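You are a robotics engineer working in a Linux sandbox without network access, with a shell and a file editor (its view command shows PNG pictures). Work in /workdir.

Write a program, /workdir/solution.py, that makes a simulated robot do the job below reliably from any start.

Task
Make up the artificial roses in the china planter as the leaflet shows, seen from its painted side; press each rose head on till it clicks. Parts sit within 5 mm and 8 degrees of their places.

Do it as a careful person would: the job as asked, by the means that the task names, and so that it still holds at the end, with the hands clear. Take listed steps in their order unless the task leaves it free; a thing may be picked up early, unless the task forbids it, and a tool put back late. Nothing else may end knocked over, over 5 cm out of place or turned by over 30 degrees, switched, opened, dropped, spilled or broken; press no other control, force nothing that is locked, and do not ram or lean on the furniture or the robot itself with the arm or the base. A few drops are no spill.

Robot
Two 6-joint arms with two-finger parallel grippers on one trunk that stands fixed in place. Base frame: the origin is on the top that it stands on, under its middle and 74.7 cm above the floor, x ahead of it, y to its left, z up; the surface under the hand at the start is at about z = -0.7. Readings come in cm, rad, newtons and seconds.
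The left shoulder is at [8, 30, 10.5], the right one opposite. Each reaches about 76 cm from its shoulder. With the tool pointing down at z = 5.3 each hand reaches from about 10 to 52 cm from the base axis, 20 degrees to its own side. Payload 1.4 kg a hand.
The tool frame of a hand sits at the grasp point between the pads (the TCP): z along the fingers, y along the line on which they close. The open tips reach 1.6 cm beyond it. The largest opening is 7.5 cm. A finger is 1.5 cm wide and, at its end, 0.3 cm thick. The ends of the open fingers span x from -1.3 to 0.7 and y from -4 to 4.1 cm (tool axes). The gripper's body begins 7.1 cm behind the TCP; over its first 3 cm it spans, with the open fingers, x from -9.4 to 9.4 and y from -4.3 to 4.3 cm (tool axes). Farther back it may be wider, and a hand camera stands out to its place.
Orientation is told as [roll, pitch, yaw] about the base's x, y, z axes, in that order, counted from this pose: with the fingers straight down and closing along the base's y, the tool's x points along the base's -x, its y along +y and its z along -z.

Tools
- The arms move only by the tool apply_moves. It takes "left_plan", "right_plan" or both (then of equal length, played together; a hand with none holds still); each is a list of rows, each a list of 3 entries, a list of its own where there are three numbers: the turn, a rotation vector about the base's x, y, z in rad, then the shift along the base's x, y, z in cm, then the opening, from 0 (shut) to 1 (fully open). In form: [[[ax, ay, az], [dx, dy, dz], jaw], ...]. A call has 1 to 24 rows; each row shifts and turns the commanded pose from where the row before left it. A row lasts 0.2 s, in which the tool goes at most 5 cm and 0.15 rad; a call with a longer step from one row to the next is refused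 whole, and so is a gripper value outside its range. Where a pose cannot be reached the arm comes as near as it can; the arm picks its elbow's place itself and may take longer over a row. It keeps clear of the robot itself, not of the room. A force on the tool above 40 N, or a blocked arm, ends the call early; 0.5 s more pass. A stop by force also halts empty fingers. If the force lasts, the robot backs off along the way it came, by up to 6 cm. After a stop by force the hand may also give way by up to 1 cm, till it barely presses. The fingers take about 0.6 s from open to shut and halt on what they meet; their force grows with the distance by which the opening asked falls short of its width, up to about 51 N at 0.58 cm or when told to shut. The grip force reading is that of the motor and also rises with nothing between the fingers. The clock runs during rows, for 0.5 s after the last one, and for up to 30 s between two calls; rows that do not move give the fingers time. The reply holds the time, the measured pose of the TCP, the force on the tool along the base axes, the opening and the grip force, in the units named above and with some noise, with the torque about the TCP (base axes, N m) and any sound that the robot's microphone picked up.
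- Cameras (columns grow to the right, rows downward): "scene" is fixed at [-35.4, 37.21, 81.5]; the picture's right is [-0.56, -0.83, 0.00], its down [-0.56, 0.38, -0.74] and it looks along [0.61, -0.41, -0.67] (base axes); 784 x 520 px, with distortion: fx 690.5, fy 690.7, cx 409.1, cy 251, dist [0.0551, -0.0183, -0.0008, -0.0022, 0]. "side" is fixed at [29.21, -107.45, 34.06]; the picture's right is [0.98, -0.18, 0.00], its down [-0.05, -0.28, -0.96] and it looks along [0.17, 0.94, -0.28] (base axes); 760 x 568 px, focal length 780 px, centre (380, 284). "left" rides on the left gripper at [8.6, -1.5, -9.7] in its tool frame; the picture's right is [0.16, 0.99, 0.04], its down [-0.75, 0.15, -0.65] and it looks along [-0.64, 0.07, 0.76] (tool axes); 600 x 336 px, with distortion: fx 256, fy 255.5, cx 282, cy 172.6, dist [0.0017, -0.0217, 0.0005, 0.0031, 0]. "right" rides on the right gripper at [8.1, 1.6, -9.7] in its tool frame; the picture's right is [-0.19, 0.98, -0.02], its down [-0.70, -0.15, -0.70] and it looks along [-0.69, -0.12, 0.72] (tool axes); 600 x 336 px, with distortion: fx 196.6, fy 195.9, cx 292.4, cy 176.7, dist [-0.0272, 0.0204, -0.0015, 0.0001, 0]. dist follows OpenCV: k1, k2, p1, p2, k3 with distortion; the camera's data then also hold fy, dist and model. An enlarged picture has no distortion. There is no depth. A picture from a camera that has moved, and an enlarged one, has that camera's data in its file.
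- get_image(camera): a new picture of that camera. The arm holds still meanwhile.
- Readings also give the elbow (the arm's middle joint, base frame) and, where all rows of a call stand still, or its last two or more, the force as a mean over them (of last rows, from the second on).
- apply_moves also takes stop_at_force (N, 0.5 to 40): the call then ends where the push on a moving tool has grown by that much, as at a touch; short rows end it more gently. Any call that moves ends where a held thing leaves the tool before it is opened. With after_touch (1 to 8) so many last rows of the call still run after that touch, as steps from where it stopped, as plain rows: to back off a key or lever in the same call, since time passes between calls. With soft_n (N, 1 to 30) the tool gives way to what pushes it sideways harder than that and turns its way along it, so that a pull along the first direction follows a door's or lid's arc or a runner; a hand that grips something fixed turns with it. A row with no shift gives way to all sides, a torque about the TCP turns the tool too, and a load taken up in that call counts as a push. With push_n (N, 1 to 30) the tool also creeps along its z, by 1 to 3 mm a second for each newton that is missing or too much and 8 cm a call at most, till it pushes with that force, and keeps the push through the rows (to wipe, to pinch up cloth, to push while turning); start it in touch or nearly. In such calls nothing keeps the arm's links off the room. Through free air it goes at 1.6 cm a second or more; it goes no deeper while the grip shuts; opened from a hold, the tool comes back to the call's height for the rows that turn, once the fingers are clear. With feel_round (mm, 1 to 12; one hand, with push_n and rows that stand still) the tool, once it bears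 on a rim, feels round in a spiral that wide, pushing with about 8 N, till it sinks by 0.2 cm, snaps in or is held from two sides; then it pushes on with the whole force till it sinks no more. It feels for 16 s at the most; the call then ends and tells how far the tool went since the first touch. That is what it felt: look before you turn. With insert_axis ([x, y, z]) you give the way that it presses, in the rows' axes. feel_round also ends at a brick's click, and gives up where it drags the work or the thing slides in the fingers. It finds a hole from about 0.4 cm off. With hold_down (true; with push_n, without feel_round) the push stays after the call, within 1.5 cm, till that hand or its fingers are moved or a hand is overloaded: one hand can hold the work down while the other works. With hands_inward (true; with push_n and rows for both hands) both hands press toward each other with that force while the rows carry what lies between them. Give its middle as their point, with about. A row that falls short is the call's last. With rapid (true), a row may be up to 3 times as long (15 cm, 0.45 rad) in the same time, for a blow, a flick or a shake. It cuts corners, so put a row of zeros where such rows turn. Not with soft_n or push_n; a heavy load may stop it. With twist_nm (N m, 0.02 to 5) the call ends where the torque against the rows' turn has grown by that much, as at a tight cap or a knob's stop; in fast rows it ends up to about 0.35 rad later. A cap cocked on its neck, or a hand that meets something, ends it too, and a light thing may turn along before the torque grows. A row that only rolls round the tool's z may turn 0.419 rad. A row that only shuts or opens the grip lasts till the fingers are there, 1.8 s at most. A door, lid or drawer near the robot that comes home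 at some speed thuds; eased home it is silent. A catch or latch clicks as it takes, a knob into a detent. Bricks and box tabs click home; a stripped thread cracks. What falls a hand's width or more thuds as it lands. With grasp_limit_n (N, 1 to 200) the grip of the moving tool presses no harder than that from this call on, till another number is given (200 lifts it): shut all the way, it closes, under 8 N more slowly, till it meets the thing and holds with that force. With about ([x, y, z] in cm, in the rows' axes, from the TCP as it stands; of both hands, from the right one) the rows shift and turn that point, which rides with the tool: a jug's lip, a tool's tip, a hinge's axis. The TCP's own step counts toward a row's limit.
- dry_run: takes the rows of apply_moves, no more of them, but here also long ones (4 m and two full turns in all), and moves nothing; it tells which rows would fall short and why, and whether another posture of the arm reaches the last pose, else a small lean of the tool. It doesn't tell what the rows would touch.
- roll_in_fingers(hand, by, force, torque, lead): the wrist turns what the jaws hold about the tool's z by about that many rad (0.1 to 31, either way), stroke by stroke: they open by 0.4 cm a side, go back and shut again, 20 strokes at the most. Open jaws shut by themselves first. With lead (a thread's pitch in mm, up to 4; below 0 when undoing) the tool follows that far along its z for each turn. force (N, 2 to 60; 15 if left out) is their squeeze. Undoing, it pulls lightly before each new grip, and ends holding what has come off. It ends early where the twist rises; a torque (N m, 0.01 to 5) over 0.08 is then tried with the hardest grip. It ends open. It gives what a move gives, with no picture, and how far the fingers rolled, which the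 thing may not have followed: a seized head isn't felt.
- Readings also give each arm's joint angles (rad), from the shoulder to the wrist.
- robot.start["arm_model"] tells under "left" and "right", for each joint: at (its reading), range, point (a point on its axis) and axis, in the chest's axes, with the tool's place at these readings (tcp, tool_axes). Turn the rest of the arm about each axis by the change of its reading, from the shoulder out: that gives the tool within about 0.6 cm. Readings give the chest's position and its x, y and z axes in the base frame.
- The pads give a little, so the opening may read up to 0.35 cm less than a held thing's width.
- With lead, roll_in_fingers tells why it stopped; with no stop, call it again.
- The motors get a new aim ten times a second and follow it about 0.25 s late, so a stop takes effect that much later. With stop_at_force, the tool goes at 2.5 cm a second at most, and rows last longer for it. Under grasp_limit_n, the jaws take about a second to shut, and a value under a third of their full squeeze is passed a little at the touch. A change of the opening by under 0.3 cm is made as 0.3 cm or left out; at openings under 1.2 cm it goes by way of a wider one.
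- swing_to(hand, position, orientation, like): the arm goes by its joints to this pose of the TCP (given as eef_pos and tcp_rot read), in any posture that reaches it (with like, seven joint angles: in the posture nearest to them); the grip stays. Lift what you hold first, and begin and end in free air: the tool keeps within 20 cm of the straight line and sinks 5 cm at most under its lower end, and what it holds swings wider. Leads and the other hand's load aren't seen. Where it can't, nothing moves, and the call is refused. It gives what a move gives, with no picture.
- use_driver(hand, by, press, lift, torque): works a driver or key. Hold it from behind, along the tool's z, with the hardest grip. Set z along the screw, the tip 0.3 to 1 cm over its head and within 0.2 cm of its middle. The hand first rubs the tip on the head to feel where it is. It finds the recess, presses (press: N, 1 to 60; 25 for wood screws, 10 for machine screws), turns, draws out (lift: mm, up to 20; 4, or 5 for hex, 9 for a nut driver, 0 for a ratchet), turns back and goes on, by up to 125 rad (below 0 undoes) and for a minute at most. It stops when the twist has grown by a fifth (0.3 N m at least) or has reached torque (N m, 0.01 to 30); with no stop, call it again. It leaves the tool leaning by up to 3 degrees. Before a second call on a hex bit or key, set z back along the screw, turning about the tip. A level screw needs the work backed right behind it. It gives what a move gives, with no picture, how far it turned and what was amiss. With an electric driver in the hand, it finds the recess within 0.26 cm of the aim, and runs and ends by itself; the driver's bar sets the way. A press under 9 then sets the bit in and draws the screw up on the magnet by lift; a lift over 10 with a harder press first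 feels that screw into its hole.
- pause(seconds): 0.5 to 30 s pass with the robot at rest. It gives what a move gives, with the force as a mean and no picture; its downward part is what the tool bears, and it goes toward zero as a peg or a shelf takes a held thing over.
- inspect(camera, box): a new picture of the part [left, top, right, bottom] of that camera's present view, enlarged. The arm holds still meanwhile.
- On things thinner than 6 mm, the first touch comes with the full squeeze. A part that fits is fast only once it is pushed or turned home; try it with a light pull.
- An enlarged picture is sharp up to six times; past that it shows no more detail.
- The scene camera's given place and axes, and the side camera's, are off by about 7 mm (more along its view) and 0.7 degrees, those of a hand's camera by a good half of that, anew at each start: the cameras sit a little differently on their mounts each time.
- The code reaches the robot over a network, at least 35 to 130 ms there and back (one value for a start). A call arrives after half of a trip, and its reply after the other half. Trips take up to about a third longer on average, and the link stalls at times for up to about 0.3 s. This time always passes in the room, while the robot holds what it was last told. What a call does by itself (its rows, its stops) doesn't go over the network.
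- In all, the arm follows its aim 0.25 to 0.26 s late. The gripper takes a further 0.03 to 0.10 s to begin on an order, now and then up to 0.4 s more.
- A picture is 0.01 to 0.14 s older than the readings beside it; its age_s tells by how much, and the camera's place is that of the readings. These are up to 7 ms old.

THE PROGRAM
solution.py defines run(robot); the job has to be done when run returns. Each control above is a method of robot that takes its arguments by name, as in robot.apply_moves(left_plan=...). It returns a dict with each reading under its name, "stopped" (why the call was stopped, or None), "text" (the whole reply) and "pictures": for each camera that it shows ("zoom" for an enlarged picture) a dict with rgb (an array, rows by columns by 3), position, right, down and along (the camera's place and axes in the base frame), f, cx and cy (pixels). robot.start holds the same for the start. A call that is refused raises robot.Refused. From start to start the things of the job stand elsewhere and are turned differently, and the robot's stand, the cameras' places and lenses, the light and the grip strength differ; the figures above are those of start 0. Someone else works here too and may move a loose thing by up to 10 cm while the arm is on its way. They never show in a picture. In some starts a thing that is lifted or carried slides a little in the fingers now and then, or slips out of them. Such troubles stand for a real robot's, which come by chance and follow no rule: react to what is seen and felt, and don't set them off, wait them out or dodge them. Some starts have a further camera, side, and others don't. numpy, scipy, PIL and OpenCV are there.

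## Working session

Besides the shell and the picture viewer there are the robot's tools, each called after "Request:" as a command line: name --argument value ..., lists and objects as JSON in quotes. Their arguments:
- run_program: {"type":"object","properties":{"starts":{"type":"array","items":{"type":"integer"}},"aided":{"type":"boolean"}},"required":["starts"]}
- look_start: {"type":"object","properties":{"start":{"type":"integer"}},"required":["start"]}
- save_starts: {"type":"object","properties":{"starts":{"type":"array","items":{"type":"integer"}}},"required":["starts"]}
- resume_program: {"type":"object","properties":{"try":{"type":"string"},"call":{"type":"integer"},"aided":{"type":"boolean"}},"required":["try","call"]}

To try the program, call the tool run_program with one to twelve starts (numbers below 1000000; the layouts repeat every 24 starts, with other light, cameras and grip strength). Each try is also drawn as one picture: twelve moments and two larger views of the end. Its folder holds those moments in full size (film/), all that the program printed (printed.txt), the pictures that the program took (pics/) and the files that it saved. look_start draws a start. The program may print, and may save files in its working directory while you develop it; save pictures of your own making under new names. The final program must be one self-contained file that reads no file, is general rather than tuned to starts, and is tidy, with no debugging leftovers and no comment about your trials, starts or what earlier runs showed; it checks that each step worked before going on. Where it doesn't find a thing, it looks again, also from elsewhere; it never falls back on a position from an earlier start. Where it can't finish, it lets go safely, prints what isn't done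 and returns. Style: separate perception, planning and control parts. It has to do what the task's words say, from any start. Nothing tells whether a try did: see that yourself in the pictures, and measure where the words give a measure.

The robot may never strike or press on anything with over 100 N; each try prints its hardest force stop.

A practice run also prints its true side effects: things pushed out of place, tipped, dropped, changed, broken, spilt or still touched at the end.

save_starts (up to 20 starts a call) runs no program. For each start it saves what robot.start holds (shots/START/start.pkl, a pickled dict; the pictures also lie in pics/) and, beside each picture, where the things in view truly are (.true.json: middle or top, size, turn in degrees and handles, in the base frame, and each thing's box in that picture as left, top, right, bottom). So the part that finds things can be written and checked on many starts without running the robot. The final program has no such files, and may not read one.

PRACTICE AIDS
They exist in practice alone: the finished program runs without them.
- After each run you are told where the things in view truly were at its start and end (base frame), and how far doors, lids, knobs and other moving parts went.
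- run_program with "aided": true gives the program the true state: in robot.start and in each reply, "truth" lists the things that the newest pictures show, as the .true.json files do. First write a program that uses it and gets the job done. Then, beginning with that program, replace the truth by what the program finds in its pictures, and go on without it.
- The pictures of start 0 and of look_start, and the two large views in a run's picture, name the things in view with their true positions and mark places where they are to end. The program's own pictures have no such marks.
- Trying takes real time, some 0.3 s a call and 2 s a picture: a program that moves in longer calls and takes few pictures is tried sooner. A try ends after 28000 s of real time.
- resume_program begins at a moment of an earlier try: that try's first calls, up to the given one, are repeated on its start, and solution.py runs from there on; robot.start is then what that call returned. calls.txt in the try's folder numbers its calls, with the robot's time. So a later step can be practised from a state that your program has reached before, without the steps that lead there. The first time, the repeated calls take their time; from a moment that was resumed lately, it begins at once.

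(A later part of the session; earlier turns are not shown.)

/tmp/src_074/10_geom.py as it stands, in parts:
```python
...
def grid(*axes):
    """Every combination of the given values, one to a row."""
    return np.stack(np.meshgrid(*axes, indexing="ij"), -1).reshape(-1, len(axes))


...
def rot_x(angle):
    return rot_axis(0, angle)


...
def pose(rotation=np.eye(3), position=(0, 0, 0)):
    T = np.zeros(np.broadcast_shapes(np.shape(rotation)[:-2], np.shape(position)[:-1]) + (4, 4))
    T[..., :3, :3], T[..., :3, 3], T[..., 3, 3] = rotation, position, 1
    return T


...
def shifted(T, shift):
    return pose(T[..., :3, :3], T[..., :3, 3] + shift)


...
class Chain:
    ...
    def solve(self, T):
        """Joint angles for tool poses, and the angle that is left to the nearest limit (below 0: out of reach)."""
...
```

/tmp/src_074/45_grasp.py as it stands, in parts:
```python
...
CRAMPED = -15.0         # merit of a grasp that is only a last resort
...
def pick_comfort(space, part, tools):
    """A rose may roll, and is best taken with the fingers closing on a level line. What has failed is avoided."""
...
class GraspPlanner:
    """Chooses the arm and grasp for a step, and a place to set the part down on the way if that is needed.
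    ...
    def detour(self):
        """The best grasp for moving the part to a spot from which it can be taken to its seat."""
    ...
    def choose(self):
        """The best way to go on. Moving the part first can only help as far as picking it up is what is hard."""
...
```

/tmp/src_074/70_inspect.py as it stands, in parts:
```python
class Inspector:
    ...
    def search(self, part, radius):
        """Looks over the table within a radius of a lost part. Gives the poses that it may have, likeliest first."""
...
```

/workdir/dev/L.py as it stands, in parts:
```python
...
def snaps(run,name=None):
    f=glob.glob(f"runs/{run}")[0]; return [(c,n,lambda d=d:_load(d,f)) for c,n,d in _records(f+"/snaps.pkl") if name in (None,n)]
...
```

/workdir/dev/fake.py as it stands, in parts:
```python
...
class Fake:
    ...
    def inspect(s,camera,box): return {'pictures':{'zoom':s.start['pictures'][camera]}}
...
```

View /tmp/m.png

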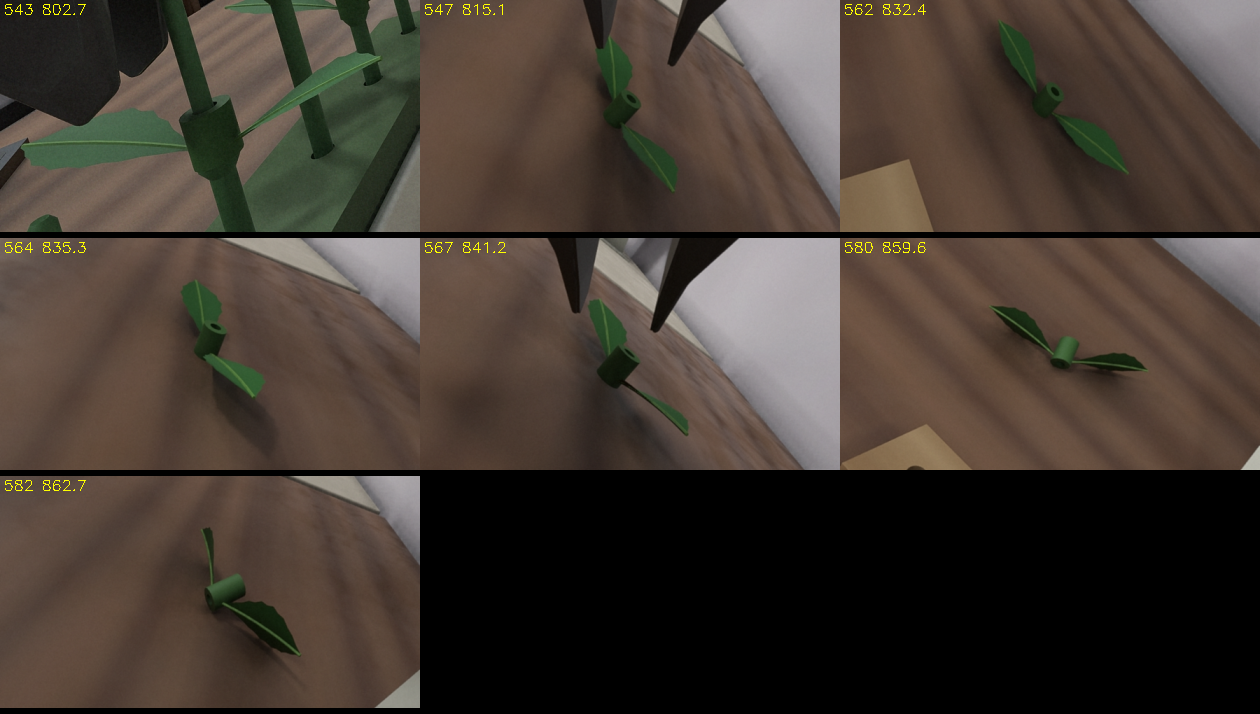

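```bash
cd /workdir; sed -n 1,103p src/45_grasp.py; sed -n '/^def comfort/,$p' src/45_grasp.py
```

```text
# ---- Grasps, and the routes by which the parts go into their places ----

class Handling:
    """How a kind of part is handled.

    The fingers open by play beyond its width, and hold it when they close to between least and most. The hand
    comes in from hover cm behind, and lifts the part by lift. The part looks the same after any of its spins.
    """

    def __init__(self, width, least, most, play, force, hover, lift, spins):
        self.width, self.least, self.most, self.play = width, least, most, play
        self.force, self.hover, self.lift = force, hover, lift
        self.spins = pose(rot_z(np.linspace(0, 2 * math.pi, spins, endpoint=False)))


HANDLING = {"block": Handling(5.1, 4.0, 6.6, play=2.0, force=40, hover=4.5, lift=4.0, spins=2),
            "stem": Handling(0.66, 0.12, 1.35, play=1.9, force=20, hover=6.0, lift=4.5, spins=24),
            "leaf": Handling(1.27, 0.4, 1.95, play=1.3, force=4, hover=4.0, lift=4.0, spins=2),
            "rose": Handling(4.7, 0.6, 5.4, play=1.6, force=20, hover=4.5, lift=4.0, spins=24)}
LIGHTEST_PRESS, HARDEST_PRESS, LIGHT_GRIP = 4.0, 32.0, 3.0
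APPROACHES = 2.5, 1.1   # heights over its base at which a part is first looked at: as a rule, and at long reach
CRAMPED = -15.0         # merit of a grasp that is only a last resort
TIPPING = 0.45          # lean from which the block drops upright
RELEASE = 0.65          # share of their play that the fingers open to let go


def opening_for(part, share=1.0):
    handling = HANDLING[part.kind]
    width = BLOCK[2] if part.kind == "block" and abs(part.axis[2]) < 0.7 else handling.width
    return min(width * part.scale + share * handling.play, FULL_OPENING)


def grasp_styles(part):
    """Ways to hold a part: the tool's poses in its frame, their merits, and which are fit to assemble it with."""
    if part.kind == "block":
        styles = grid(np.arange(-0.45, 0.56, 0.1), [0], [0], np.linspace(-4, 4, 5), [BLOCK[2] - 0.35], [0])
        tilt, turn, lean, x, z, depth = styles.T
        merit = -np.abs(tilt - 0.15) - 0.25 * np.abs(x)
    elif part.kind == "leaf":
        tilts = np.arange(-0.3, 0.71, 0.1)
        styles = np.vstack([grid(tilts, np.linspace(-0.6, 0.6, 7), [0], [0], [1.25], [0.9]),
                            grid(tilts[5:], [-1.45, -1.15, -0.85, 0.85, 1.15, 1.45], [0], [0], [1.7], [0.9]),
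                            grid(tilts[2::2], [-0.5, 0, 0.5], [-0.55, -0.3, 0.3, 0.55], [0], [1.15, 1.5], [0.9])])
        tilt, turn, lean, x, z, depth = styles.T
        merit = -np.abs(tilt - 0.45) - np.minimum(3 * turn ** 4, 1.2) - 2.6 * z * np.abs(lean)
    elif part.kind == "rose":
        styles = grid(np.r_[np.arange(-0.45, 0.85, 0.075), 1.0, 1.2, 1.4, 1.6, 1.8], [0], [0], [0], [2.15], [0.5])
        tilt, turn, lean, x, z, depth = styles.T
        merit = -3 * np.abs(tilt - 0.6)
    else:
        height = STEM_HEIGHT[part.name]
        levels = np.arange(8.0, min(height - 1.1, 14.5), 1.2)
        styles = np.vstack([grid(np.arange(0.1, 1.15, 0.13), [0], [0], [0], levels, [0.4]),
                            grid([1.1, 1.25, 1.4], [0], [0], [0], levels, [1.3])])
        styles = styles[(height - styles[:, 4]) * part.scale * np.cos(styles[:, 0]) < 6.0]
        tilt, turn, lean, x, z, depth = styles.T
        merit = -0.15 * np.clip(z * part.scale + 14 * tilt - 18, 0, 4) - 0.4 * np.abs(tilt - 0.45) - (depth > 1)
    proper = (lean == 0) & (np.abs(turn) < 0.7) & ((tilt < 0.9) | (part.kind == "stem"))
    return styled_tools(part, styles), merit, proper


def passing_styles(part):
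    """The tool's poses for a hand that holds a part out by its foot, and for the hand that takes it over."""
    if part.kind == "stem":
        styles = (grid(np.outer([1, -1], np.arange(1.1, 2.2, 0.2)).ravel(), [0], [0], [0], [1.5, 3.0], [1.3]),
                  grid([0.3, 0.5, 0.7], [0], [0], [0], [STEM_HEIGHT[part.name] / 2 + 3.5], [0.4]))
    elif part.kind == "leaf":
        styles = (grid(np.arange(-0.3, 0.7, 0.15), [0], [math.pi], [0], [-0.15], [0.9]),
                  grid([0.1, 0.25], [0], [0], [0], [1.8], [0.9]))
    else:
        styles = (grid(np.arange(-0.45, 0.7, 0.15), [0], math.pi + np.array([-0.4, 0, 0.4]), [0], [0.3], [0.9]),
                  grid([0.3, 0.45, 0.6], [0], [0], [0], [2.15], [0.5]))
    return [styled_tools(part, each) for each in styles]


def styled_tools(part, styles):
    """Tool poses from rows of tilt, turn, lean, the pinched point's x and z, and its depth beyond the TCP."""
    tilt, turn, lean, x, z, depth = styles.T
    R = rot_x(lean) @ tool_rotation(turn, tilt)
    return pose(R, part.scale * np.c_[x, 0 * x, z] - depth[:, None] * R[:, :, 2])


def backed(tool, distance):
    return tool @ pose(position=(0, 0, -distance))


def block_routes(planter):
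    """The block dips a corner into the planter, feels for the end wall and levels out, then for the side wall."""
    steps = np.array([[0.1, 0.3, 1.2, 0.6, 3.0], [0.1, 0.3, 1.2, 0.6, -0.7], [0.1, 0.3, -0.5, 0.6, -0.9],
                      [0.0, 0.3, -0.7, 0.6, -1.0], [0.0, 0.3, -0.2, -0.2, -1.0], [0.0, 0.0, 0.0, -0.6, -1.3],
                      [0.0, 0.0, 0.0, -0.3, -2.4], [0.0, 0.0, 0.0, 0.0, -3.6]])
    pitch, roll, short_x, short_y, height = steps.T
    routes = []
    for end, side in grid([1, -1], [1, -1]):
        corner = planter.scale * BLOCK / 2 * [end, side, 0] + 0.7 * UP
        R = rot_y(end * pitch) @ rot_x(-side * roll)
        places = corner + np.c_[-end * short_x, -side * short_y, height + planter.scale * PLANTER[2]]
        routes += [planter.pose @ pose(R, places - R @ corner) @ spin for spin in HANDLING["block"].spins]
    return np.array(routes)


def comfort(space, tools):
    """How well an arm gets through runs of tool poses: below CRAMPED barely, minus infinity not at all."""
    q, room = space.chain.solve(tools)
    room = room.min(-1)
    merit, kept = np.full(room.shape, -np.inf), room > -0.035
    if kept.any():
        q, room = q[kept], room[kept]
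        gap, under, _ = np.hstack([space.gaps(batch.reshape(-1, 6)) for batch in np.array_split(q, 1 + len(q) // 200)])
        gap = np.minimum(gap, 5 * (under + 0.35)).reshape(len(q), -1).min(1)
        strain = 0.05 / np.maximum(room, 0.01) + 0.6 / np.maximum(gap + 0.2, 0.1)
        strain -= 100 * np.minimum(room, 0) + 40 * np.minimum(gap + 0.1, 0)
        strain += 0.15 * (q[:, -1, 4:] ** 2).sum(1) + 3 * np.maximum(np.abs(q[..., 4]).max(1) - 0.9, 0)
        strain += 1.5 * np.maximum(1.15 - q[:, -1, 2], 0)
        merit[kept] = np.where(gap > -0.5, CRAMPED * ((gap < 0.1) | (room < 0.035)) - strain, -np.inf)
    return merit


def pick_comfort(space, part, tools):
    """A rose may roll, and is best taken with the fingers closing on a level line. What has failed is avoided."""
    handling = HANDLING[part.kind]
    run = [backed(tools, share * handling.hover) for share in (1, 0.5)] + [shifted(tools, handling.lift * UP), tools]
    merit = comfort(space, np.stack(run, -3)) - 4 * np.abs(tools[..., 2, 1]) * (part.kind == "rose")
    for failure in space.failures:
        near = length((tools - failure)[..., :3, 3]) < 1.5
        merit -= 2.0 * (near & (np.abs(tools[..., :3, 1] @ failure[:3, 1]) > 0.95))
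    return merit


def place_comfort(space, part, routes, grips):
    """The hand's camera should see where the part goes in, and a rose's route has to leave the wrist room to press."""
    tools = routes @ grips
    away = [backed(tools[..., -1:, :, :], share * HANDLING[part.kind].hover) for share in (0.4, 0.8)]
    merit = comfort(space, np.concatenate([*away, tools], -3))
    sight = np.linspace(routes[:, 1, :3, 3], (tools[..., 1, :, :] @ space.mount)[..., :3, 3], 14)[2:]
    merit -= 1.5 * np.clip(1.2 - space.distance(sight).min(0), 0, 1.2)
    merit -= routes[0, 0, 2, 3] - routes[:, 0, 2, 3]
    if part.kind == "rose":
        q = space.chain.solve(tools[..., -1, :, :])[0]
        links = space.chain.links(q)
        lever = np.cross(links[3][..., :3, 1], links[-1][..., :3, 3] - links[3][..., :3, 3])[..., 2]
        pressed = q[..., 3] - lever * HARDEST_PRESS / 100 / JOINT_STIFFNESS[3]
        merit -= 8 * np.maximum(pressed - space.chain.high[3], 0)
    return merit


class Grasp:
    """An arm and the tool's pose in the part's frame.

    With a spot, the part is only to be moved there; a taker is the grasp that takes it over at that spot.
    """

    def __init__(self, merit=-np.inf, arm=None, tool=None, spot=None, taker=None):
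        self.merit, self.arm, self.tool, self.spot, self.taker = merit, arm, tool, spot, taker


class GraspPlanner:
    """Chooses the arm and grasp for a step, and a place to set the part down on the way if that is needed.

    coming are parts that will stand in the planter by the time that the step is taken.
    """

    def __init__(self, station, step, coming=()):
        self.station, self.step, self.part, self.coming = station, step, step.part, coming
        self.spins, without = HANDLING[step.part.kind].spins, [step.part, step.base] if step.engaged else [step.part]
        self.grips, self.merit, self.proper = grasp_styles(step.part)
        self.now, self.then = ({arm: station.space(arm, opening_for(step.part), without, True, extra)
                                for arm in station.arms} for extra in ((), coming))
        for space in (*self.now.values(), *self.then.values()):
            space.floor = min(station.floor, self.part.at(self.part.shape.corners)[:, 2].min() + 0.1)

    def placing(self, arm, grips):
        """The merit of each grip for putting the part in its place."""
        step, routes = self.step, self.step.routes()
        if self.coming:
            routes = step.preview().pose @ inverse(step.seat) @ routes
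        space = self.station.space(arm, opening_for(self.part, RELEASE), [self.part, step.base], True,
                                   [part for part in self.coming if length((part.foot - routes[0, -1, :3, 3])[:2]) > 1])
        return place_comfort(space, self.part, routes, grips[:, None, None]).max(1)

    def onward(self):
        """For each arm, the merit of each style of grasp for assembling the part."""
        merits = {arm: np.where(self.proper, self.merit, -np.inf) for arm in self.station.arms}
        for arm, merit in merits.items():
            merit[self.proper] += self.placing(arm, self.grips[self.proper])
        return merits

    def reach(self, arm, places, count):
        """For each place of the part, the best of the count best styles there: total merit and tool pose."""
        styles = np.argsort(-self.onward[arm])[:count]
        grasps = (self.spins @ self.grips[styles, None]).reshape(-1, 4, 4)
        totals = pick_comfort(self.then[arm], self.part, places[:, None] @ grasps)
        totals += np.repeat(self.onward[arm][styles], len(self.spins))
        return totals.max(1), grasps[totals.argmax(1)]

    def every_grasp(self):
        """All ways to get hold of the part, also those by its foot."""
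        return (self.spins @ np.vstack([self.grips, passing_styles(self.part)[0]])[:, None]).reshape(-1, 4, 4)

    def direct(self):
        """The best grasp for taking the part straight to its seat."""
        plans = [(*self.reach(arm, self.part.pose[None], 99), arm) for arm in self.station.arms]
        merit, tool, arm = max(plans, key=lambda plan: plan[0][0])
        return Grasp(merit[0], arm, tool[0])

    def free_spots(self, rest, count):
        """Poses in which the part, turned by rest, could be left on the table, with a merit for spots known as bare."""
        station, part = self.station, self.part
        points = np.vstack([RANDOM.uniform([12, -45, 0], [55, 45, 0], (count, 3)), *station.bare_spots * 8])
        spots = pose(rot_z(RANDOM.uniform(-math.pi, math.pi, len(points))), points * [1, 1, 0] + station.floor * UP)
        lowest = np.r_[rest[:2, 2] * part.shape.bulk[0],
                       (part.shape.corners @ rest[2]).min() - 0.5 * (part.kind == "stem")]
        spots, balls = spots @ pose(rest, -part.scale * lowest), part.balls()
        centres = apply(spots, balls[:, :3])
        to_robot = np.min([length(centres - ball[:3]) - ball[3] for ball in STAND_BALLS], axis=0)
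        gap = (np.minimum(self.then[station.arms[0]].distance(centres), to_robot - 2.0) - balls[:, 3]).min(1)
        free = (gap > 2.0) & within(station.table, points, 8.0)
        return spots[free], 0.5 * (np.arange(len(points)) >= count)[free] - 0.5

    def parking(self, arm, tool):
        """The best spot for leaving the part with that grip on it: flat if the hand can, else at a slant."""
        flats = (np.array(FLAT_POSES[self.part.kind])[:, None] @ self.spins[:, :3, :3]).reshape(-1, 3, 3)
        flat = flats[(flats @ tool[:3, 2])[:, 2].argmin()]
        best = -np.inf, None
        for slant in (0.0, 0.3, 0.6, 0.9):
            spots, merit = self.free_spots(rot_exp(slant * rot_log(rot_between(flat @ tool[:3, 2], -UP))) @ flat, 400)
            merit += pick_comfort(self.then[arm], self.part, spots @ tool) - 10 * slant
            if merit.max() >= best[0]:
                best = merit.max(), spots[merit.argmax()]
        return best[1]

    def detour(self):
        """The best grasp for moving the part to a spot from which it can be taken to its seat."""
        spots, worth = self.free_spots(FLAT_POSES[self.part.kind][0], 260)
        worth += np.max([self.reach(arm, spots, max(24 // len(self.spins), 2))[0] for arm in self.now], axis=0)
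        order, best = np.argsort(-worth)[:60], Grasp()
        for arm, space in self.now.items():
            grasps = self.spins @ self.grips[:, None]
            picks = pick_comfort(space, self.part, self.part.pose @ grasps) + 0.5 * self.merit[:, None]
            for style in np.argsort(-picks.max(1))[:5]:
                downs = pick_comfort(space, self.part, spots[order, None] @ grasps[style]).max(1)
                totals = worth[order] + picks[style].max() + 0.5 * downs - 0.4
                if totals.max() > best.merit:
                    best = Grasp(totals.max(), arm, grasps[style, picks[style].argmax()], spots[order[totals.argmax()]])
        return best

    def handover(self, giver):
        """The best grasp for holding the part out, best over bare table, to the other hand, which turns it upright."""
        part, taker = self.part, self.station.other(giver)
        gives, takes = passing_styles(part)
        gives = (self.spins @ gives[:, None]).reshape(-1, 4, 4)
        picks = pick_comfort(self.now[giver], part, part.pose @ gives)
        give, spins = gives[picks.argmax()], self.spins[::max(len(self.spins) // 6, 1)]
        onward = np.repeat(np.maximum(self.placing(taker, takes), -5.0), len(spins))
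        takes = (spins @ takes[:, None]).reshape(-1, 4, 4)
        spots = pose(Rotation.random(3000, RANDOM).as_matrix(), RANDOM.uniform([20, -15, 22], [45, 15, 36], (3000, 3)))
        offers = picks.max() + pick_comfort(self.now[giver], part, spots @ give)
        offers[self.now[giver].distance(spots[:, :3, 3]) < 2 * part.shape.bulk[0] + 7] -= 5
        offers[self.now[giver].distance(spots[:, :3, 3] * [1, 1, 0]) < 7] -= 1
        order = np.argsort(-offers)[:400]
        totals = offers[order, None] + pick_comfort(self.now[taker], part, spots[order, None] @ takes) + onward
        best = Grasp()
        for k in np.argsort(-totals.max(1))[:60]:
            spot, style = spots[order[k]], totals[k].argmax()
            giver.reserved = [giver.chain.solve(spot @ give)[0]]
            space = self.station.space(taker, opening_for(part), [part], True)
            merit = offers[order[k]] + onward[style] + pick_comfort(space, part, (spot @ takes[style])[None])[0]
            if merit > best.merit:
                best = Grasp(merit, giver, give, spot, Grasp(onward[style], taker, takes[style]))
        giver.reserved = []
        return best

    def rescue(self, arm):
        """The best grasp for just getting the part away from where it lies, even if that brushes other loose parts."""
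        station, part, grasps = self.station, self.part, self.every_grasp
        loose = [other for other in station.parts[2:] if is_lying(other, station.floor)]
        clear, brushing = (pick_comfort(space, part, part.pose @ grasps)
                           for space in (self.now[arm], station.space(arm, opening_for(part), [part, *loose], True)))
        picks = np.maximum(clear, brushing + CRAMPED)
        return Grasp(CRAMPED + picks.max(), arm, grasps[picks.argmax()], self.parking(arm, grasps[picks.argmax()]))

    def clearing(self):
        """A grasp for moving the part away now, if the coming parts would shut it in; else None."""
        later = max(pick_comfort(space, self.part, self.part.pose @ self.every_grasp).max()
                    for space in self.then.values())
        if later < -1.8 and (grasp := self.detour()).merit > CRAMPED:
            return grasp
        if later < CRAMPED:
            grasp = max(map(self.rescue, self.station.arms), key=lambda grasp: grasp.merit)
            return grasp if grasp.merit > 2 * CRAMPED else None
        return None

    def turning(self, angle):
        """The best grasp for turning the part about its axis where it is."""
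        grasps = (self.spins @ self.grips[:, None]).reshape(-1, 4, 4)
        tools = self.part.pose @ pose(rot_z(np.linspace(0, angle, 4)))[:, None] @ grasps
        merits = {arm: pick_comfort(space, self.part, tools).min(0) for arm, space in self.now.items()}
        arm = max(merits, key=lambda arm: merits[arm].max())
        return Grasp(merits[arm].max(), arm, grasps[merits[arm].argmax()])

    def righting(self):
        """The best grasp for tipping a block that has fallen on its side, so that it drops upright."""
        block, best, side = self.part, Grasp(), np.sign(self.part.pose[2, 1])
        lying = pose(rot_x(-side * math.pi / 2), block.scale * np.r_[0, side * (BLOCK[1] / 2 - BLOCK[2]), BLOCK[2] / 2])
        grasps = lying @ (self.spins @ self.grips[:, None]).reshape(-1, 4, 4)
        spots, worth = self.free_spots(rot_x(side * TIPPING), 1200)
        uprights = pose(rot_z(bearing(spots[:, :3, 0])), spots[:, :3, 3] * [1, 1, 0] + self.station.floor * UP)
        worth += np.max([self.reach(arm, uprights, 12)[0] for arm in self.now], axis=0)
        for arm, space in self.now.items():
            totals = pick_comfort(space, block, block.pose @ grasps) + np.repeat(self.merit, len(self.spins))
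            totals = totals + pick_comfort(space, block, spots[:, None] @ grasps) + worth[:, None]
            if totals.max(initial=-np.inf) > best.merit:
                spot, grasp = np.unravel_index(totals.argmax(), totals.shape)
                best = Grasp(totals.max(), arm, grasps[grasp], spots[spot])
        return best

    def choose(self):
        """The best way to go on. Moving the part first can only help as far as picking it up is what is hard."""
        if self.part.kind == "block" and self.part.axis[2] < 0.7:
            return self.righting()
        grasps, kind = [self.direct()], self.part.kind
        placing = max(merit.max() for merit in self.onward.values())
        if not self.step.engaged:
            if grasps[0].merit < min(placing - 1.2, -2.3) and kind != "stem":
                grasps.append(self.detour())
            if all(grasp.merit < placing + CRAMPED for grasp in grasps) and kind != "block":
                ways = [self.handover, self.rescue] if is_lying(self.part, self.station.floor) else [self.handover]
                for grasp in [way(arm) for way in ways for arm in self.station.arms]:
                    grasp.merit += placing
                    grasps.append(grasp)
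        return max(grasps, key=lambda grasp: grasp.merit)
```

```bash
cd /workdir; python3 - <<'EOF'
import glob,re,collections,numpy as np
st=collections.defaultdict(lambda:[0,0,[]])
for f in sorted(glob.glob('runs/0[3-6]*/notes.txt')):
    if int(f[5:8])<32: continue
    L=open(f).read().split('\n')
    for i,l in enumerate(L):
        m=re.search(r'take leaf (\S+) (\w+) tilt (\S+) \[(.*?)\] \[(.*?)\]',l)
        if not m: continue
        t=np.array(m[4].split(),float); d=-t[:2]/0.9; dz=np.sqrt(max(0,1-d@d)); z=t[2]-0.9*dz
        az=abs(np.arctan(d[1]/d[0])) if abs(d[0])>1e-6 else (0 if abs(d[1])<1e-6 else 1.57)
        tl=np.arccos(dz); onlat=abs(tl*10-round(tl*10))<0.12
        fam='foot' if t[2]<0 else 'turned %.1f'%(round(az/0.3-2.83)*0.3+0.85) if z>1.5 and az>0.7 and onlat else 'taker' if z>1.55 and az<0.1 else 'plain' if onlat and az<0.7 else 'lean'
        bad=None
        for k in L[i+1:i+12]:
            if 'carry' in k or ' take ' in k: break
            if 'TROUBLE' in k: bad=k.split('TROUBLE')[1]; break
        if bad and ('moved' in bad or 'not where' in bad): continue
        st[fam][0]+=1; st[fam][1]+=bad is not None
        if bad: st[fam][2].append(f[5:17]+bad[:30])
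for k in sorted(st): print(k,st[k][:2],st[k][2][:9])
EOF
grep -n "HUB_\|WING\|BLADE" src/15_kit.py; sed -n '/^def leaf/,/^$/p' src/15_kit.py; sed -n 112,126p src/15_kit.py; grep -n "def finger_wedges" -B14 -A14 src/12_body.py
```

```text
foot [1, 0] []
lean [32, 8] ['042_start152 the hand did not get to the l', '042_start165 the hand did not get to the l', '042_start165 the hand did not get to the l', '054_start191 the fingers missed the leaf', '054_start196 no free way for the left arm', '055_start200 the hand did not get to the l', '055_start200 the fingers missed the leaf', '060_start248 the fingers did not get to th']
plain [454, 9] ['032_start104 no hand can get at the leaf', '043_start178 the hand did not get to the l', '043_start178 the hand did not get to the l', '055_start200 the hand did not get to the l', '055_start200 the hand did not get to the l', '055_start200 the hand did not get to the l', '055_start200 the hand did not get to the l', '055_start200 the hand did not get to the l', '055_start202 the hand did not get to the l']
taker [1, 1] ['042_start165 the leaf slipped out of the f']
turned 0.8 [1, 0] []
turned 1.1 [7, 0] []
turned 1.4 [11, 2] ['033_start128 the fingers missed the leaf', '060_start248 the fingers missed the leaf']
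10:HUB_RADIUS, HUB_HEIGHT, BORE_RADIUS = 0.635, 1.6, 0.305
11:BLADE = np.array([[0.65, 0.05, 0.42], [1.3, 0.45, 0.7], [2.0, 0.91, 1.02], [2.7, 1.28, 1.3], [3.4, 1.4, 1.51],
101:    blade = np.vstack([BLADE, BLADE[::-1] * [1, -1, 1]])
103:    pieces = [("green", revolved((HUB_RADIUS, 0), (HUB_RADIUS, HUB_HEIGHT)))]
105:    lines = [ring(HUB_RADIUS, 0, 30), ring(HUB_RADIUS, HUB_HEIGHT, 20), ring(BORE_RADIUS, HUB_HEIGHT, 14)]
106:    rods = [(HUB_RADIUS, 0.05, 0.25), (HUB_RADIUS, 0.3, 0.55), (HUB_RADIUS, 0.65, 1.5)]
def leaf_shape():
    blade = np.vstack([BLADE, BLADE[::-1] * [1, -1, 1]])
    blades = [blade, blade * [-1, -1, 1]]
    pieces = [("green", revolved((HUB_RADIUS, 0), (HUB_RADIUS, HUB_HEIGHT)))]
    pieces += [("green", np.vstack([outline, outline - 0.06 * UP])) for outline in blades]
    lines = [ring(HUB_RADIUS, 0, 30), ring(HUB_RADIUS, HUB_HEIGHT, 20), ring(BORE_RADIUS, HUB_HEIGHT, 14)]
    rods = [(HUB_RADIUS, 0.05, 0.25), (HUB_RADIUS, 0.3, 0.55), (HUB_RADIUS, 0.65, 1.5)]
    return Shape(pieces, lines, rods, (1.0, (4.5, 0.45, 0), 1.0), 0.2, blades)

    return Shape(pieces, [ring(CALYX_RADIUS, 0, 20)], [(CALYX_RADIUS, 0.08, 0.8)], (1.75, (0.45, 0.45, 0), 1.75), 0.2)


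SHAPES = {"planter": planter_shape(), "block": block_shape(), "leaf": leaf_shape(),
          **{name: stem_shape(height) for name, height in STEM_HEIGHT.items()},
          **{colour + " rose": rose_shape(colour) for colour in ROSE_COLOURS}}
REST_POSES = {"planter": [np.eye(3)], "block": rot_x(np.array([0, math.pi / 2])),
              "stem": rot_y(np.array([0, 1.55, -1.55])), "leaf": rot_x(np.array([0, 1.08, -1.08, math.pi])),
              "rose": [np.eye(3), *rot_exp(np.kron([[0.8], [1.57]], heading(np.arange(6) * math.pi / 3))),
                       rot_x(math.pi)]}
FLAT_POSES = {"block": [np.eye(3)], "stem": [rot_y(math.pi / 2)], "leaf": [np.eye(3), rot_x(math.pi)],
              "rose": [np.eye(3), rot_x(math.pi)]}


class Part:
20-                         grid([6], [-30, 30], [3, 8], [5]), grid([6], [-37, -23, 23, 37], [0], [4.5])])
21-
22-
23-def arm_balls(links, opening, mount):
24-    """Centres and radii of the balls that cover an arm; those of the two fingers come last."""
25-    camera = np.r_[apply(mount, (0, 0, -1.1)), 2.0]
26-    stalk = np.linspace([0, 0.5 * camera[1], -12.3, 1.2], camera - [1.8, 0, 0.4, 0.8], 4)
27-    finger = FINGER_BALLS + [0, opening / 2, 0, 0]
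28-    groups = ((1, UPPER_ARM_BALLS), (2, FOREARM_BALLS), (3, WRIST_BALLS),
29-              (6, np.vstack([PALM_BALLS, camera, stalk, finger, finger * [1, -1, 1, 1]])))
30-    return (np.concatenate([apply(links[link], balls[:, :3]) for link, balls in groups], -2),
31-            np.concatenate([balls[:, 3] for _, balls in groups]))
32-
33-
34:def finger_wedges(tool, opening):
35-    """Bounding planes of both fingers, in the frame in which the tool's pose is given."""
36-    wedges = []
37-    for side in (1, -1):
38-        normals = (FINGER_WEDGES[..., :3] * [1, side, 1]) @ tool[:3, :3].T
39-        reach = FINGER_WEDGES[..., 3] + normals @ apply(tool, (0, side * opening / 2, 0))
40-        wedges.extend(np.concatenate([normals, reach[..., None]], -1))
41-    return wedges
42-
43-
44-def solid_wedge(solid, margin=0.0):
45-    place, half, _ = solid
46-    normals = np.vstack([place[:3, :3].T, -place[:3, :3].T])
47-    return np.c_[normals, np.tile(half, 2) + margin + normals @ place[:3, 3]]
48-
```

```bash
cd /workdir; python3 - <<'EOF'
def sub(path, old, new):
    s = open(path).read(); assert s.count(old) == 1, (path, old); open(path, 'w').write(s.replace(old, new))
sub('src/45_grasp.py', '''                            grid(tilts[2::2], [-0.5, 0, 0.5], [-0.55, -0.3, 0.3, 0.55], [0], [1.15, 1.5], [0.9])])
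''', '''                            grid(np.arange(0.8, 2.3, 0.15), [-1.45, -1.15, 1.15, 1.45], [0], [0], [1.45], [0.9]),
                            grid(tilts[2::2], [-0.5, 0, 0.5], [-0.55, -0.3, 0.3, 0.55], [0], [1.15, 1.5], [0.9])])
''')
sub('src/45_grasp.py', '''        later = max(pick_comfort(space, self.part, self.part.pose @ self.every_grasp).max()
                    for space in self.then.values())
        if later < -1.8 and (grasp := self.detour()).merit > CRAMPED:
            return grasp
''', '''        later = self.access(self.then)
        if later > -1.8 or later >= self.access(self.now) - 0.2:
            return None
        if (grasp := self.detour()).merit > CRAMPED:
            return grasp
''')
sub('src/45_grasp.py', '''    def clearing(self):
''', '''    def access(self, spaces):
        """The merit of the easiest way to get hold of the part in these spaces."""
        return max(pick_comfort(space, self.part, self.part.pose @ self.every_grasp).max() for space in spaces.values())

    def clearing(self):
''')
EOF
cat > /tmp/t.py <<'EOF'
exec(open('dev/L.py').read())
def tell(tag,g,part):
    if g.tool is None: return print(tag,'none')
    T=part.pose@g.tool; q=g.arm.chain.solve(T)[0]
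    print(tag,round(g.merit,1),'rel tilt',round(np.arccos(-g.tool[2,2]),2),'closing(part)',g.tool[:3,1],'tool z',T[:3,2],'close z',round(T[2,1],2),'elbow',round(q[2],2),'spot',None if g.spot is None else g.spot[2,2].round(2),'taker' if g.taker else '')
for run,c in (('056_start224',561),('060_start248',563),('055_start200',553)):
    job,step=[f for k,n,f in snaps(run,'fetch') if k==c][0]()
    part=step.part; P=part.pose.copy(); t=time.time()
    tell(run,GraspPlanner(job.station,step).choose(),part); print('   ',round(time.time()-t,1),'s')
    for dx,roll in ((2,0),(4,0),(2.5,1.08),(2.5,-1.08),(0,1.08),(0,-1.08)):
        part.pose=shifted(P@pose(rot_x(roll)),np.array([dx,-1,0.5*abs(roll)])); tell(f'  dx {dx} axis {part.axis}',GraspPlanner(job.station,step).choose(),part)
EOF
python3 /tmp/t.py; sed -n 1,20p src/12_body.py
```

```text
056_start224 -4.3 rel tilt 0.89 closing(part) [ 0.48  0.75 -0.46] tool z [ 0.72  0.28 -0.64] close z -0.46 elbow 1.09 spot 1.0 
    0.7 s
  dx 2 axis [0.01 0.01 1.  ] -inf rel tilt 0.5 closing(part) [0.2  0.98 0.  ] tool z [ 0.17  0.44 -0.88] close z 0.01 elbow 0.24 spot None 
  dx 4 axis [0.01 0.01 1.  ] -inf rel tilt 0.5 closing(part) [0.2  0.98 0.  ] tool z [ 0.17  0.44 -0.88] close z 0.01 elbow 0.24 spot None 
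  dx 2.5 axis [ 0.87 -0.17  0.46] -inf rel tilt 0.5 closing(part) [0.2  0.98 0.  ] tool z [-0.63  0.6  -0.49] close z 0.87 elbow 0.24 spot None 
  dx 2.5 axis [-0.86  0.17  0.48] -24.6 rel tilt 0.69 closing(part) [-0.48  0.84  0.26] tool z [ 0.52  0.32 -0.79] close z -0.61 elbow 0.71 spot 1.0 
  dx 0 axis [ 0.87 -0.17  0.46] -inf rel tilt 0.5 closing(part) [0.2  0.98 0.  ] tool z [-0.63  0.6  -0.49] close z 0.87 elbow 0.24 spot None 
  dx 0 axis [-0.86  0.17  0.48] -4.5 rel tilt 0.52 closing(part) [0.48 0.75 0.46] tool z [ 0.7   0.28 -0.65] close z -0.44 elbow 1.17 spot 1.0 
060_start248 -4.5 rel tilt 0.89 closing(part) [ 0.48  0.75 -0.46] tool z [ 0.72  0.27 -0.64] close z -0.46 elbow 1.06 spot 1.0 
    0.8 s
  dx 2 axis [0.01 0.02 1.  ] -inf rel tilt 0.5 closing(part) [0.2  0.98 0.  ] tool z [ 0.18  0.43 -0.89] close z 0.0 elbow 0.24 spot None 
  dx 4 axis [0.01 0.02 1.  ] -inf rel tilt 0.5 closing(part) [0.2  0.98 0.  ] tool z [ 0.18  0.43 -0.89] close z 0.0 elbow 0.24 spot None 
  dx 2.5 axis [ 0.87 -0.18  0.47] -inf rel tilt 0.5 closing(part) [0.2  0.98 0.  ] tool z [-0.62  0.6  -0.5 ] close z 0.86 elbow 0.24 spot None 
  dx 2.5 axis [-0.86  0.19  0.48] -34.3 rel tilt 0.36 closing(part) [ 0.48 -0.84 -0.26] tool z [ 0.66 -0.06 -0.75] close z 0.61 elbow 0.71 spot 1.0 
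  dx 0 axis [ 0.87 -0.18  0.47] -inf rel tilt 0.5 closing(part) [0.2  0.98 0.  ] tool z [-0.62  0.6  -0.5 ] close z 0.86 elbow 0.24 spot None 
  dx 0 axis [-0.86  0.19  0.48] -4.3 rel tilt 0.52 closing(part) [0.48 0.75 0.46] tool z [ 0.71  0.27 -0.65] close z -0.45 elbow 1.14 spot 1.0 
055_start200 -17.5 rel tilt 0.89 closing(part) [ 0.48  0.75 -0.46] tool z [ 0.75  0.14 -0.64] close z -0.46 elbow 1.07 spot 0.96 
    1.0 s
  dx 2 axis [0.02 0.02 1.  ] -17.9 rel tilt 0.89 closing(part) [ 0.48  0.75 -0.46] tool z [ 0.75  0.14 -0.64] close z -0.46 elbow 0.86 spot 0.96 
  dx 4 axis [0.02 0.02 1.  ] -inf rel tilt 0.5 closing(part) [0.2  0.98 0.  ] tool z [ 0.24  0.39 -0.89] close z 0.01 elbow 0.24 spot None 
  dx 2.5 axis [ 0.83 -0.31  0.46] -inf rel tilt 0.5 closing(part) [0.2  0.98 0.  ] tool z [-0.52  0.69 -0.5 ] close z 0.86 elbow 0.24 spot None 
  dx 2.5 axis [-0.81  0.33  0.48] -4.3 rel tilt 0.51 closing(part) [-0.48  0.84  0.26] tool z [ 0.61  0.02 -0.79] close z -0.6 elbow 0.77 spot 1.0 
  dx 0 axis [ 0.83 -0.31  0.46] -inf rel tilt 0.5 closing(part) [0.2  0.98 0.  ] tool z [-0.52  0.69 -0.5 ] close z 0.86 elbow 0.24 spot None 
  dx 0 axis [-0.81  0.33  0.48] -4.0 rel tilt 0.36 closing(part) [ 0.48 -0.84 -0.26] tool z [ 0.64 -0.17 -0.75] close z 0.6 elbow 1.03 spot 1.0 


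# ---- The robot's shape: balls (x, y, z, radius) on its links, and the fingers as wedges ----

UPPER_ARM_BALLS = np.linspace([0, 0, 0, 4.8], [0, 0, 26.4, 4.8], 6)
FOREARM_BALLS = np.linspace([-5.8, 0, 1.4, 4.8], [0, 0, 25.2, 4.5], 6)
WRIST_BALLS = np.array([[-7, 0, 7.4, 5.2], [0, 0, 3.5, 4.0]])
PALM_BALLS = np.vstack([np.linspace([-4.4, 0, -17, 3.8], [-4.4, 0, -10, 3.8], 3), [[-8.3, 0, -9.8, 2.1]],
                        grid([-8, -4.4, -0.8], [-2.9, 0, 2.9], [-6.9], [2.2])])
FINGER_BALLS = np.array([[0.4, 0.1, 1.3, 0.32], [-0.4, 0.1, 1.3, 0.32], [0.3, 0.2, 0.4, 0.42],
                         [-1.2, 0.2, 0.4, 0.42], [0.1, 0.4, -0.9, 0.6], [-1.2, 0.4, -0.9, 0.6],
                         [-2.4, 0.4, -0.9, 0.6], [-0.1, 0.7, -2.4, 0.85], [-2, 0.7, -2.4, 0.85],
                         [-3.8, 0.7, -2.4, 0.85], [-0.5, 1.3, -4.2, 1.4], [-3, 1.3, -4.2, 1.4],
                         [-5.6, 1.3, -4.4, 1.4], [-1, 1.5, -6, 1.7], [-4.4, 1.5, -6, 1.7], [-8, 1.5, -6, 1.7]])
FINGER_SIDES = [[0, -1, 0, 0.1], [1, 0, 0, 0.85], [-1, 0, 1, 2.4]]         # inside: n . p <= d
FINGER_WEDGES = np.array([FINGER_SIDES + [[0, 0, 1, 1.75], [0, 0, -1, 1.6], [0, 1, 0.19, 0.7]],
                          FINGER_SIDES + [[0, 0, 1, -1.6], [0, 0, -1, 7.0], [0, 1, 0.46, 0.3]]])
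MAST = ((5.0, 6.0), (3.9, 9.5), (2.5, 99.0))                                # radius, top
STAND_BALLS = np.vstack([np.linspace([0, 0, 10, 2.5], [0, 0, 70, 2.5], 16), [[0, 0, 3, 6.5]],
                         grid([6], [-30, 30], [3, 8], [5]), grid([6], [-37, -23, 23, 37], [0], [4.5])])
```

```bash
cd /workdir; grep -n "def confirm" -A28 src/70_inspect.py; sed -n 1,16p src/70_inspect.py; grep -n "def examine" -A26 src/70_inspect.py;  grep -n "def fit(" -A22 src/70_inspect.py; cat > solution.py <<'EOF'
import numpy as np
def run(robot):
    r = robot.start
    print({k: v for k, v in r.items() if k.startswith("left") or k in ("heard", "stopped")})
    robot.inspect(camera="left", box=[190, 110, 410, 290])
    p = robot.get_image(camera="scene")
    for t in p.get("truth") or []:
        if "leaf pair" in t["name"] and t["centre"][0] > 60:
            print(t)
            b = t["box"] if not isinstance(t["box"], dict) else t["box"]["scene"]
            u, v = (b[0] + b[2]) / 2, (b[1] + b[3]) / 2
            robot.inspect(camera="scene", box=[round(u - 60), round(v - 50), round(u + 60), round(v + 30)])
EOF
```

```text
156:    def confirm(self, arm, part):
157-        """Checks that a part still lies before the hand, and corrects its place across the fingers."""
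158-        station, before, middle = self.station, part.pose, part.middle
159-        view = station.view(arm, part.extent(), 2.5)
160-        if view.shows(np.vstack([part.extent(), middle]), 0, station.wedges([part])).mean() < 0.3:
161-            return
162-        spread = doubt(0.6, 0.2, 0.01, 0.05)
163-        if not self.fit(part, [view], spread, slid_poses(part)) or length(part.middle - middle) > 1.0:
164-            raise Trouble(f"the {part.name} is not where it was")
165-        closing = arm.pose[:3, 1]
166-        note("  confirm", (part.middle - middle) @ arm.pose[:3, :3])
167-        part.pose = shifted(before, closing * (closing @ (part.middle - middle)))
168-
169-    def watch(self, arm, step):
170-        """Finds a held part and its base in the same pictures, with the other hand brought up to look on."""
171-        station, part, base = self.station, step.part, step.base
172-        points, before = self.joint_points(step), (part.pose, base.pose)
173-        views = [station.view(arm, points, 1.5)]
174-        eyes = [view.eye for view in views if view.shows(points).mean() > 0.4]
175-        for widen in (1, 1, 2, 3):
176-            view = station.look_at(points, 1.5, self.JOINT_ELEVATIONS[part.kind], eyes, [part, base])
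177-            view = view or station.look_at(points, 1.5, (-0.1, 1.1), eyes, [part, base])
178-            if view:
179-                views.append(view), eyes.append(view.eye)
180-            if len(eyes) > 1:
181-                part.pose, base.pose = before
182-                eyes = self.fit_joint(arm, step, views, widen)
183-                if self.crossing(eyes, step.mouth) > 0.35:
184-                    return arm.hold(part)


class Inspector:
    """Finds the parts with the hands' cameras, and keeps their poses up to date."""

    SURE = 0.5          # share of a part that has to show its colour for a fit to count
    DOUBTS = {"planter": doubt(0.8, 0.6, 0.0, 0.06, 0.02), "block": doubt(0.8, 0.6, 0.02, 0.06, 0.02),
              "stem": doubt(0.5, 0.6, 0.04, 0.05), "leaf": doubt(0.7, 0.6, 0.06, 0.1),
              "rose": doubt(0.7, 0.6, 0.06, 0.1)}
    HELD_DOUBTS = {"block": doubt(0.4, 0.4, 0.04, 0.02), "stem": doubt(0.25, 0.35, 0.06),
                   "leaf": doubt(0.3, 0.3, 0.1, 0.08), "rose": doubt(0.35, 0.35, 0.1)}
    BASE_DOUBTS = {"planter": doubt(0.4, 0.3, 0.0, 0.015), "block": doubt(0.3, 0.3, 0.004, 0.012),
                   "stem": doubt(0.45, 0.3, 0.02)}
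    JOINT_ELEVATIONS = {"block": (0.25, 0.8), "stem": (0.4, 0.85), "leaf": (0.0, 0.5), "rose": (-0.05, 0.35)}

    def __init__(self, station, leaflet):
90:    def examine(self, part, again=True):
91-        """Looks at a part from two sides, and again if it was well off. Tells whether it is near its believed place."""
92-        station, middle, views = self.station, part.middle, []
93-        from_above = is_lying(part, station.floor) or part.kind == "rose"
94-        for elevation in ((0.6, 1.25), (0.15, 0.7)) if from_above else ((0.1, 0.8), (0.1, 0.6)):
95-            sight = [view.eye for view in views], [part]
96-            view = (station.look_at(part.extent(), 3.0, elevation, *sight)
97-                    or station.look_at(part.extent(), 3.0, (-0.4, 1.5), *sight))
98-            views += [view] if view else []
99-        doubts = self.HELD_DOUBTS if any(arm.held is part for arm in station.arms) else self.DOUBTS
100-        found = self.fit(part, views, doubts[part.kind], resting_poses(part, station.floor))
101-        if found and again and length(part.middle - middle) > 1.5:
102-            self.examine(part, again=False)
103-        return found
104-
105-    def search(self, part, radius):
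106-        """Looks over the table within a radius of a lost part. Gives the poses that it may have, likeliest first."""
107-        station, spread, poses = self.station, self.DOUBTS[part.kind], []
108-        cells = station.table[length((station.table - part.middle)[:, :2]) < radius]
109-        if len(cells) < 8:
110-            return [part.pose]
111-        survey = Survey(station.overview(cells, min(5 + len(cells) // 25, 14)), self.palette, cells)
112-        survey.hide([other for other in station.parts if other is not part])
113-        found = [item for rest in REST_POSES[part.kind][:3]
114-                 for item in survey.candidates(part.name, station.floor, part.scale, spread, rest)]
115-        while found:
116-            best = max(found, key=lambda item: item[0])[1]
82:    def fit(self, part, views, spread, guesses=None):
83-        """Fits a part to views. If they do not bear it out, it is left as it was."""
84-        before = part.pose, part.scale
85-        if place_part(part, views, self.palette, self.station.wedges([part]), spread, guesses) > self.SURE:
86-            return True
87-        part.pose, part.scale = before
88-        return False
89-
90-    def examine(self, part, again=True):
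91-        """Looks at a part from two sides, and again if it was well off. Tells whether it is near its believed place."""
92-        station, middle, views = self.station, part.middle, []
93-        from_above = is_lying(part, station.floor) or part.kind == "rose"
94-        for elevation in ((0.6, 1.25), (0.15, 0.7)) if from_above else ((0.1, 0.8), (0.1, 0.6)):
95-            sight = [view.eye for view in views], [part]
96-            view = (station.look_at(part.extent(), 3.0, elevation, *sight)
97-                    or station.look_at(part.extent(), 3.0, (-0.4, 1.5), *sight))
98-            views += [view] if view else []
99-        doubts = self.HELD_DOUBTS if any(arm.held is part for arm in station.arms) else self.DOUBTS
100-        found = self.fit(part, views, doubts[part.kind], resting_poses(part, station.floor))
101-        if found and again and length(part.middle - middle) > 1.5:
102-            self.examine(part, again=False)
103-        return found
104-
```

Request:
resume_program --try "074_start296" --call 555 --aided true

```text
start 296: the program crashed; ended at 824 s after 2 calls; force stops 0; side effects: none; picture: runs/075_start296/film.png
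truly, at the start (base frame, cm): china planter middle [29.3, 5.0, 1.8], turned -118.0 degrees; stem block middle [23.8, 22.6, 2.0], turned 59.0 degrees; short flower stem middle [53.3, 29.7, 5.1], turned -121.0 degrees; medium flower stem middle [49.3, 23.1, 6.7], turned -121.0 degrees; leaf pair middle [36.6, 25.2, 0.0], turned 177.0 degrees; long flower stem middle [57.1, 36.5, 8.3], turned -121.0 degrees; leaf pair middle [69.6, 32.9, 0.0], turned 169.0 degrees; medium flower stem middle [55.4, 33.0, 6.7], turned -121.0 degrees; leaf pair middle [27.1, 48.2, 0.0], turned 177.0 degrees; short flower stem middle [51.3, 26.4, 5.1], turned -121.0 degrees; yellow rose head middle [18.7, -21.2, 1.7], turned 91.0 degrees; red rose head middle [44.6, 5.9, 0.7], turned -32.0 degrees; white rose head middle [35.2, -7.5, 0.7], turned 11.0 degrees; pink rose head middle [41.9, -24.5, 0.7], turned 113.0 degrees; blue rose head middle [-0.5, -10.9, 0.7], turned 116.0 degrees; rose planter leaflet middle [59.8, -2.0, 13.1], turned -123.0 degrees
truly, at the end (base frame, cm): china planter middle [29.3, 5.0, 1.8], turned -118.0 degrees; stem block middle [29.4, 5.0, 2.9], turned 62.0 degrees; short flower stem middle [25.0, -3.1, 5.5], turned -149.0 degrees; medium flower stem middle [31.6, 9.1, 7.1], turned -149.0 degrees; leaf pair middle [27.3, 1.0, 9.8], turned -120.0 degrees; long flower stem middle [29.4, 5.0, 8.6], turned -149.0 degrees; leaf pair middle [70.8, 32.7, 0.0], turned 164.0 degrees; medium flower stem middle [27.2, 1.0, 7.1], turned -147.0 degrees; leaf pair middle [31.6, 9.1, 9.8], turned 62.0 degrees; short flower stem middle [33.8, 13.2, 5.5], turned -148.0 degrees; yellow rose head middle [18.7, -21.2, 1.7], turned 91.0 degrees; red rose head middle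 [44.6, 5.9, 0.7], turned -32.0 degrees; white rose head middle [35.2, -7.5, 0.7], turned 11.0 degrees; pink rose head middle [41.9, -24.5, 0.7], turned 113.0 degrees; blue rose head middle [-0.5, -10.9, 0.7], turned 116.0 degrees; rose planter leaflet middle [59.8, -2.0, 13.1], turned -123.0 degrees
{'stopped': None, 'left_eef_pos': [70.02, 32.77, 0.99], 'left_tcp_rot': [-0.501, -0.487, 1.078], 'left_wrist_force': [-5.3, -0.4, 0.7], 'left_moment': [0.03, 0.02, 0.04], 'left_gripper_width': 2.52, 'left_finger_force': 0.0, 'left_joint angles': [-0.072, 1.129, 0.0, 0.686, 0.648, 1.66, 0.848], 'left_elbow': [31.81, 31.79, 21.78], "left joints allow a turn about the tool's z of": [0.524, -1.222]}
{'name': 'leaf pair', 'centre': [70.8, 32.7, 0.0], 'size': [2.7, 10.4, 1.7], 'yaw': 164.0, 'tilt': 0, 'foot_top_z': [-0.9, 0.8]}
Traceback (most recent call last):
  File "solution.py", line 10, in run
    b = t["box"] if not isinstance(t["box"], dict) else t["box"]["scene"]
                                   ~^^^^^^^
KeyError: 'box'
```

Request:
resume_program --try "074_start296" --call 572 --aided true

```text
start 296: the program crashed; ended at 847 s after 2 calls; force stops 0; side effects: none; picture: runs/076_start296/film.png
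truly, at the start (base frame, cm): china planter middle [29.3, 5.0, 1.8], turned -118.0 degrees; stem block middle [23.8, 22.6, 2.0], turned 59.0 degrees; short flower stem middle [53.3, 29.7, 5.1], turned -121.0 degrees; medium flower stem middle [49.3, 23.1, 6.7], turned -121.0 degrees; leaf pair middle [36.6, 25.2, 0.0], turned 177.0 degrees; long flower stem middle [57.1, 36.5, 8.3], turned -121.0 degrees; leaf pair middle [69.6, 32.9, 0.0], turned 169.0 degrees; medium flower stem middle [55.4, 33.0, 6.7], turned -121.0 degrees; leaf pair middle [27.1, 48.2, 0.0], turned 177.0 degrees; short flower stem middle [51.3, 26.4, 5.1], turned -121.0 degrees; yellow rose head middle [18.7, -21.2, 1.7], turned 91.0 degrees; red rose head middle [44.6, 5.9, 0.7], turned -32.0 degrees; white rose head middle [35.2, -7.5, 0.7], turned 11.0 degrees; pink rose head middle [41.9, -24.5, 0.7], turned 113.0 degrees; blue rose head middle [-0.5, -10.9, 0.7], turned 116.0 degrees; rose planter leaflet middle [59.8, -2.0, 13.1], turned -123.0 degrees
truly, at the end (base frame, cm): china planter middle [29.3, 5.0, 1.8], turned -118.0 degrees; stem block middle [29.4, 5.0, 2.9], turned 62.0 degrees; short flower stem middle [25.0, -3.1, 5.5], turned -149.0 degrees; medium flower stem middle [31.6, 9.1, 7.1], turned -149.0 degrees; leaf pair middle [27.3, 1.0, 9.8], turned -120.0 degrees; long flower stem middle [29.4, 5.0, 8.6], turned -149.0 degrees; leaf pair middle [70.9, 32.7, 0.0], turned 163.0 degrees; medium flower stem middle [27.2, 1.0, 7.1], turned -147.0 degrees; leaf pair middle [31.6, 9.1, 9.8], turned 62.0 degrees; short flower stem middle [33.8, 13.2, 5.5], turned -148.0 degrees; yellow rose head middle [18.7, -21.2, 1.7], turned 91.0 degrees; red rose head middle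 [44.6, 5.9, 0.7], turned -32.0 degrees; white rose head middle [35.2, -7.5, 0.7], turned 11.0 degrees; pink rose head middle [41.9, -24.5, 0.7], turned 113.0 degrees; blue rose head middle [-0.5, -10.9, 0.7], turned 116.0 degrees; rose planter leaflet middle [59.8, -2.0, 13.1], turned -123.0 degrees
{'stopped': None, 'left_eef_pos': [70.63, 32.77, 0.5], 'left_tcp_rot': [-0.571, -0.66, 1.12], 'left_wrist_force': [-4.2, -0.1, -1.4], 'left_moment': [0.0, -0.04, 0.04], 'left_gripper_width': 2.5, 'left_finger_force': 0.0, 'left_joint angles': [-0.038, 1.004, 0.0, 1.023, 0.29, 1.773, 0.792], 'left_elbow': [30.31, 30.89, 24.68], "left joints allow a turn about the tool's z of": [2.793, -1.222]}
{'name': 'leaf pair', 'centre': [70.9, 32.7, 0.0], 'size': [2.7, 10.4, 1.7], 'yaw': 163.0, 'tilt': 0, 'foot_top_z': [-0.9, 0.8]}
Traceback (most recent call last):
  File "solution.py", line 10, in run
    b = t["box"] if not isinstance(t["box"], dict) else t["box"]["scene"]
                                   ~^^^^^^^
KeyError: 'box'
```

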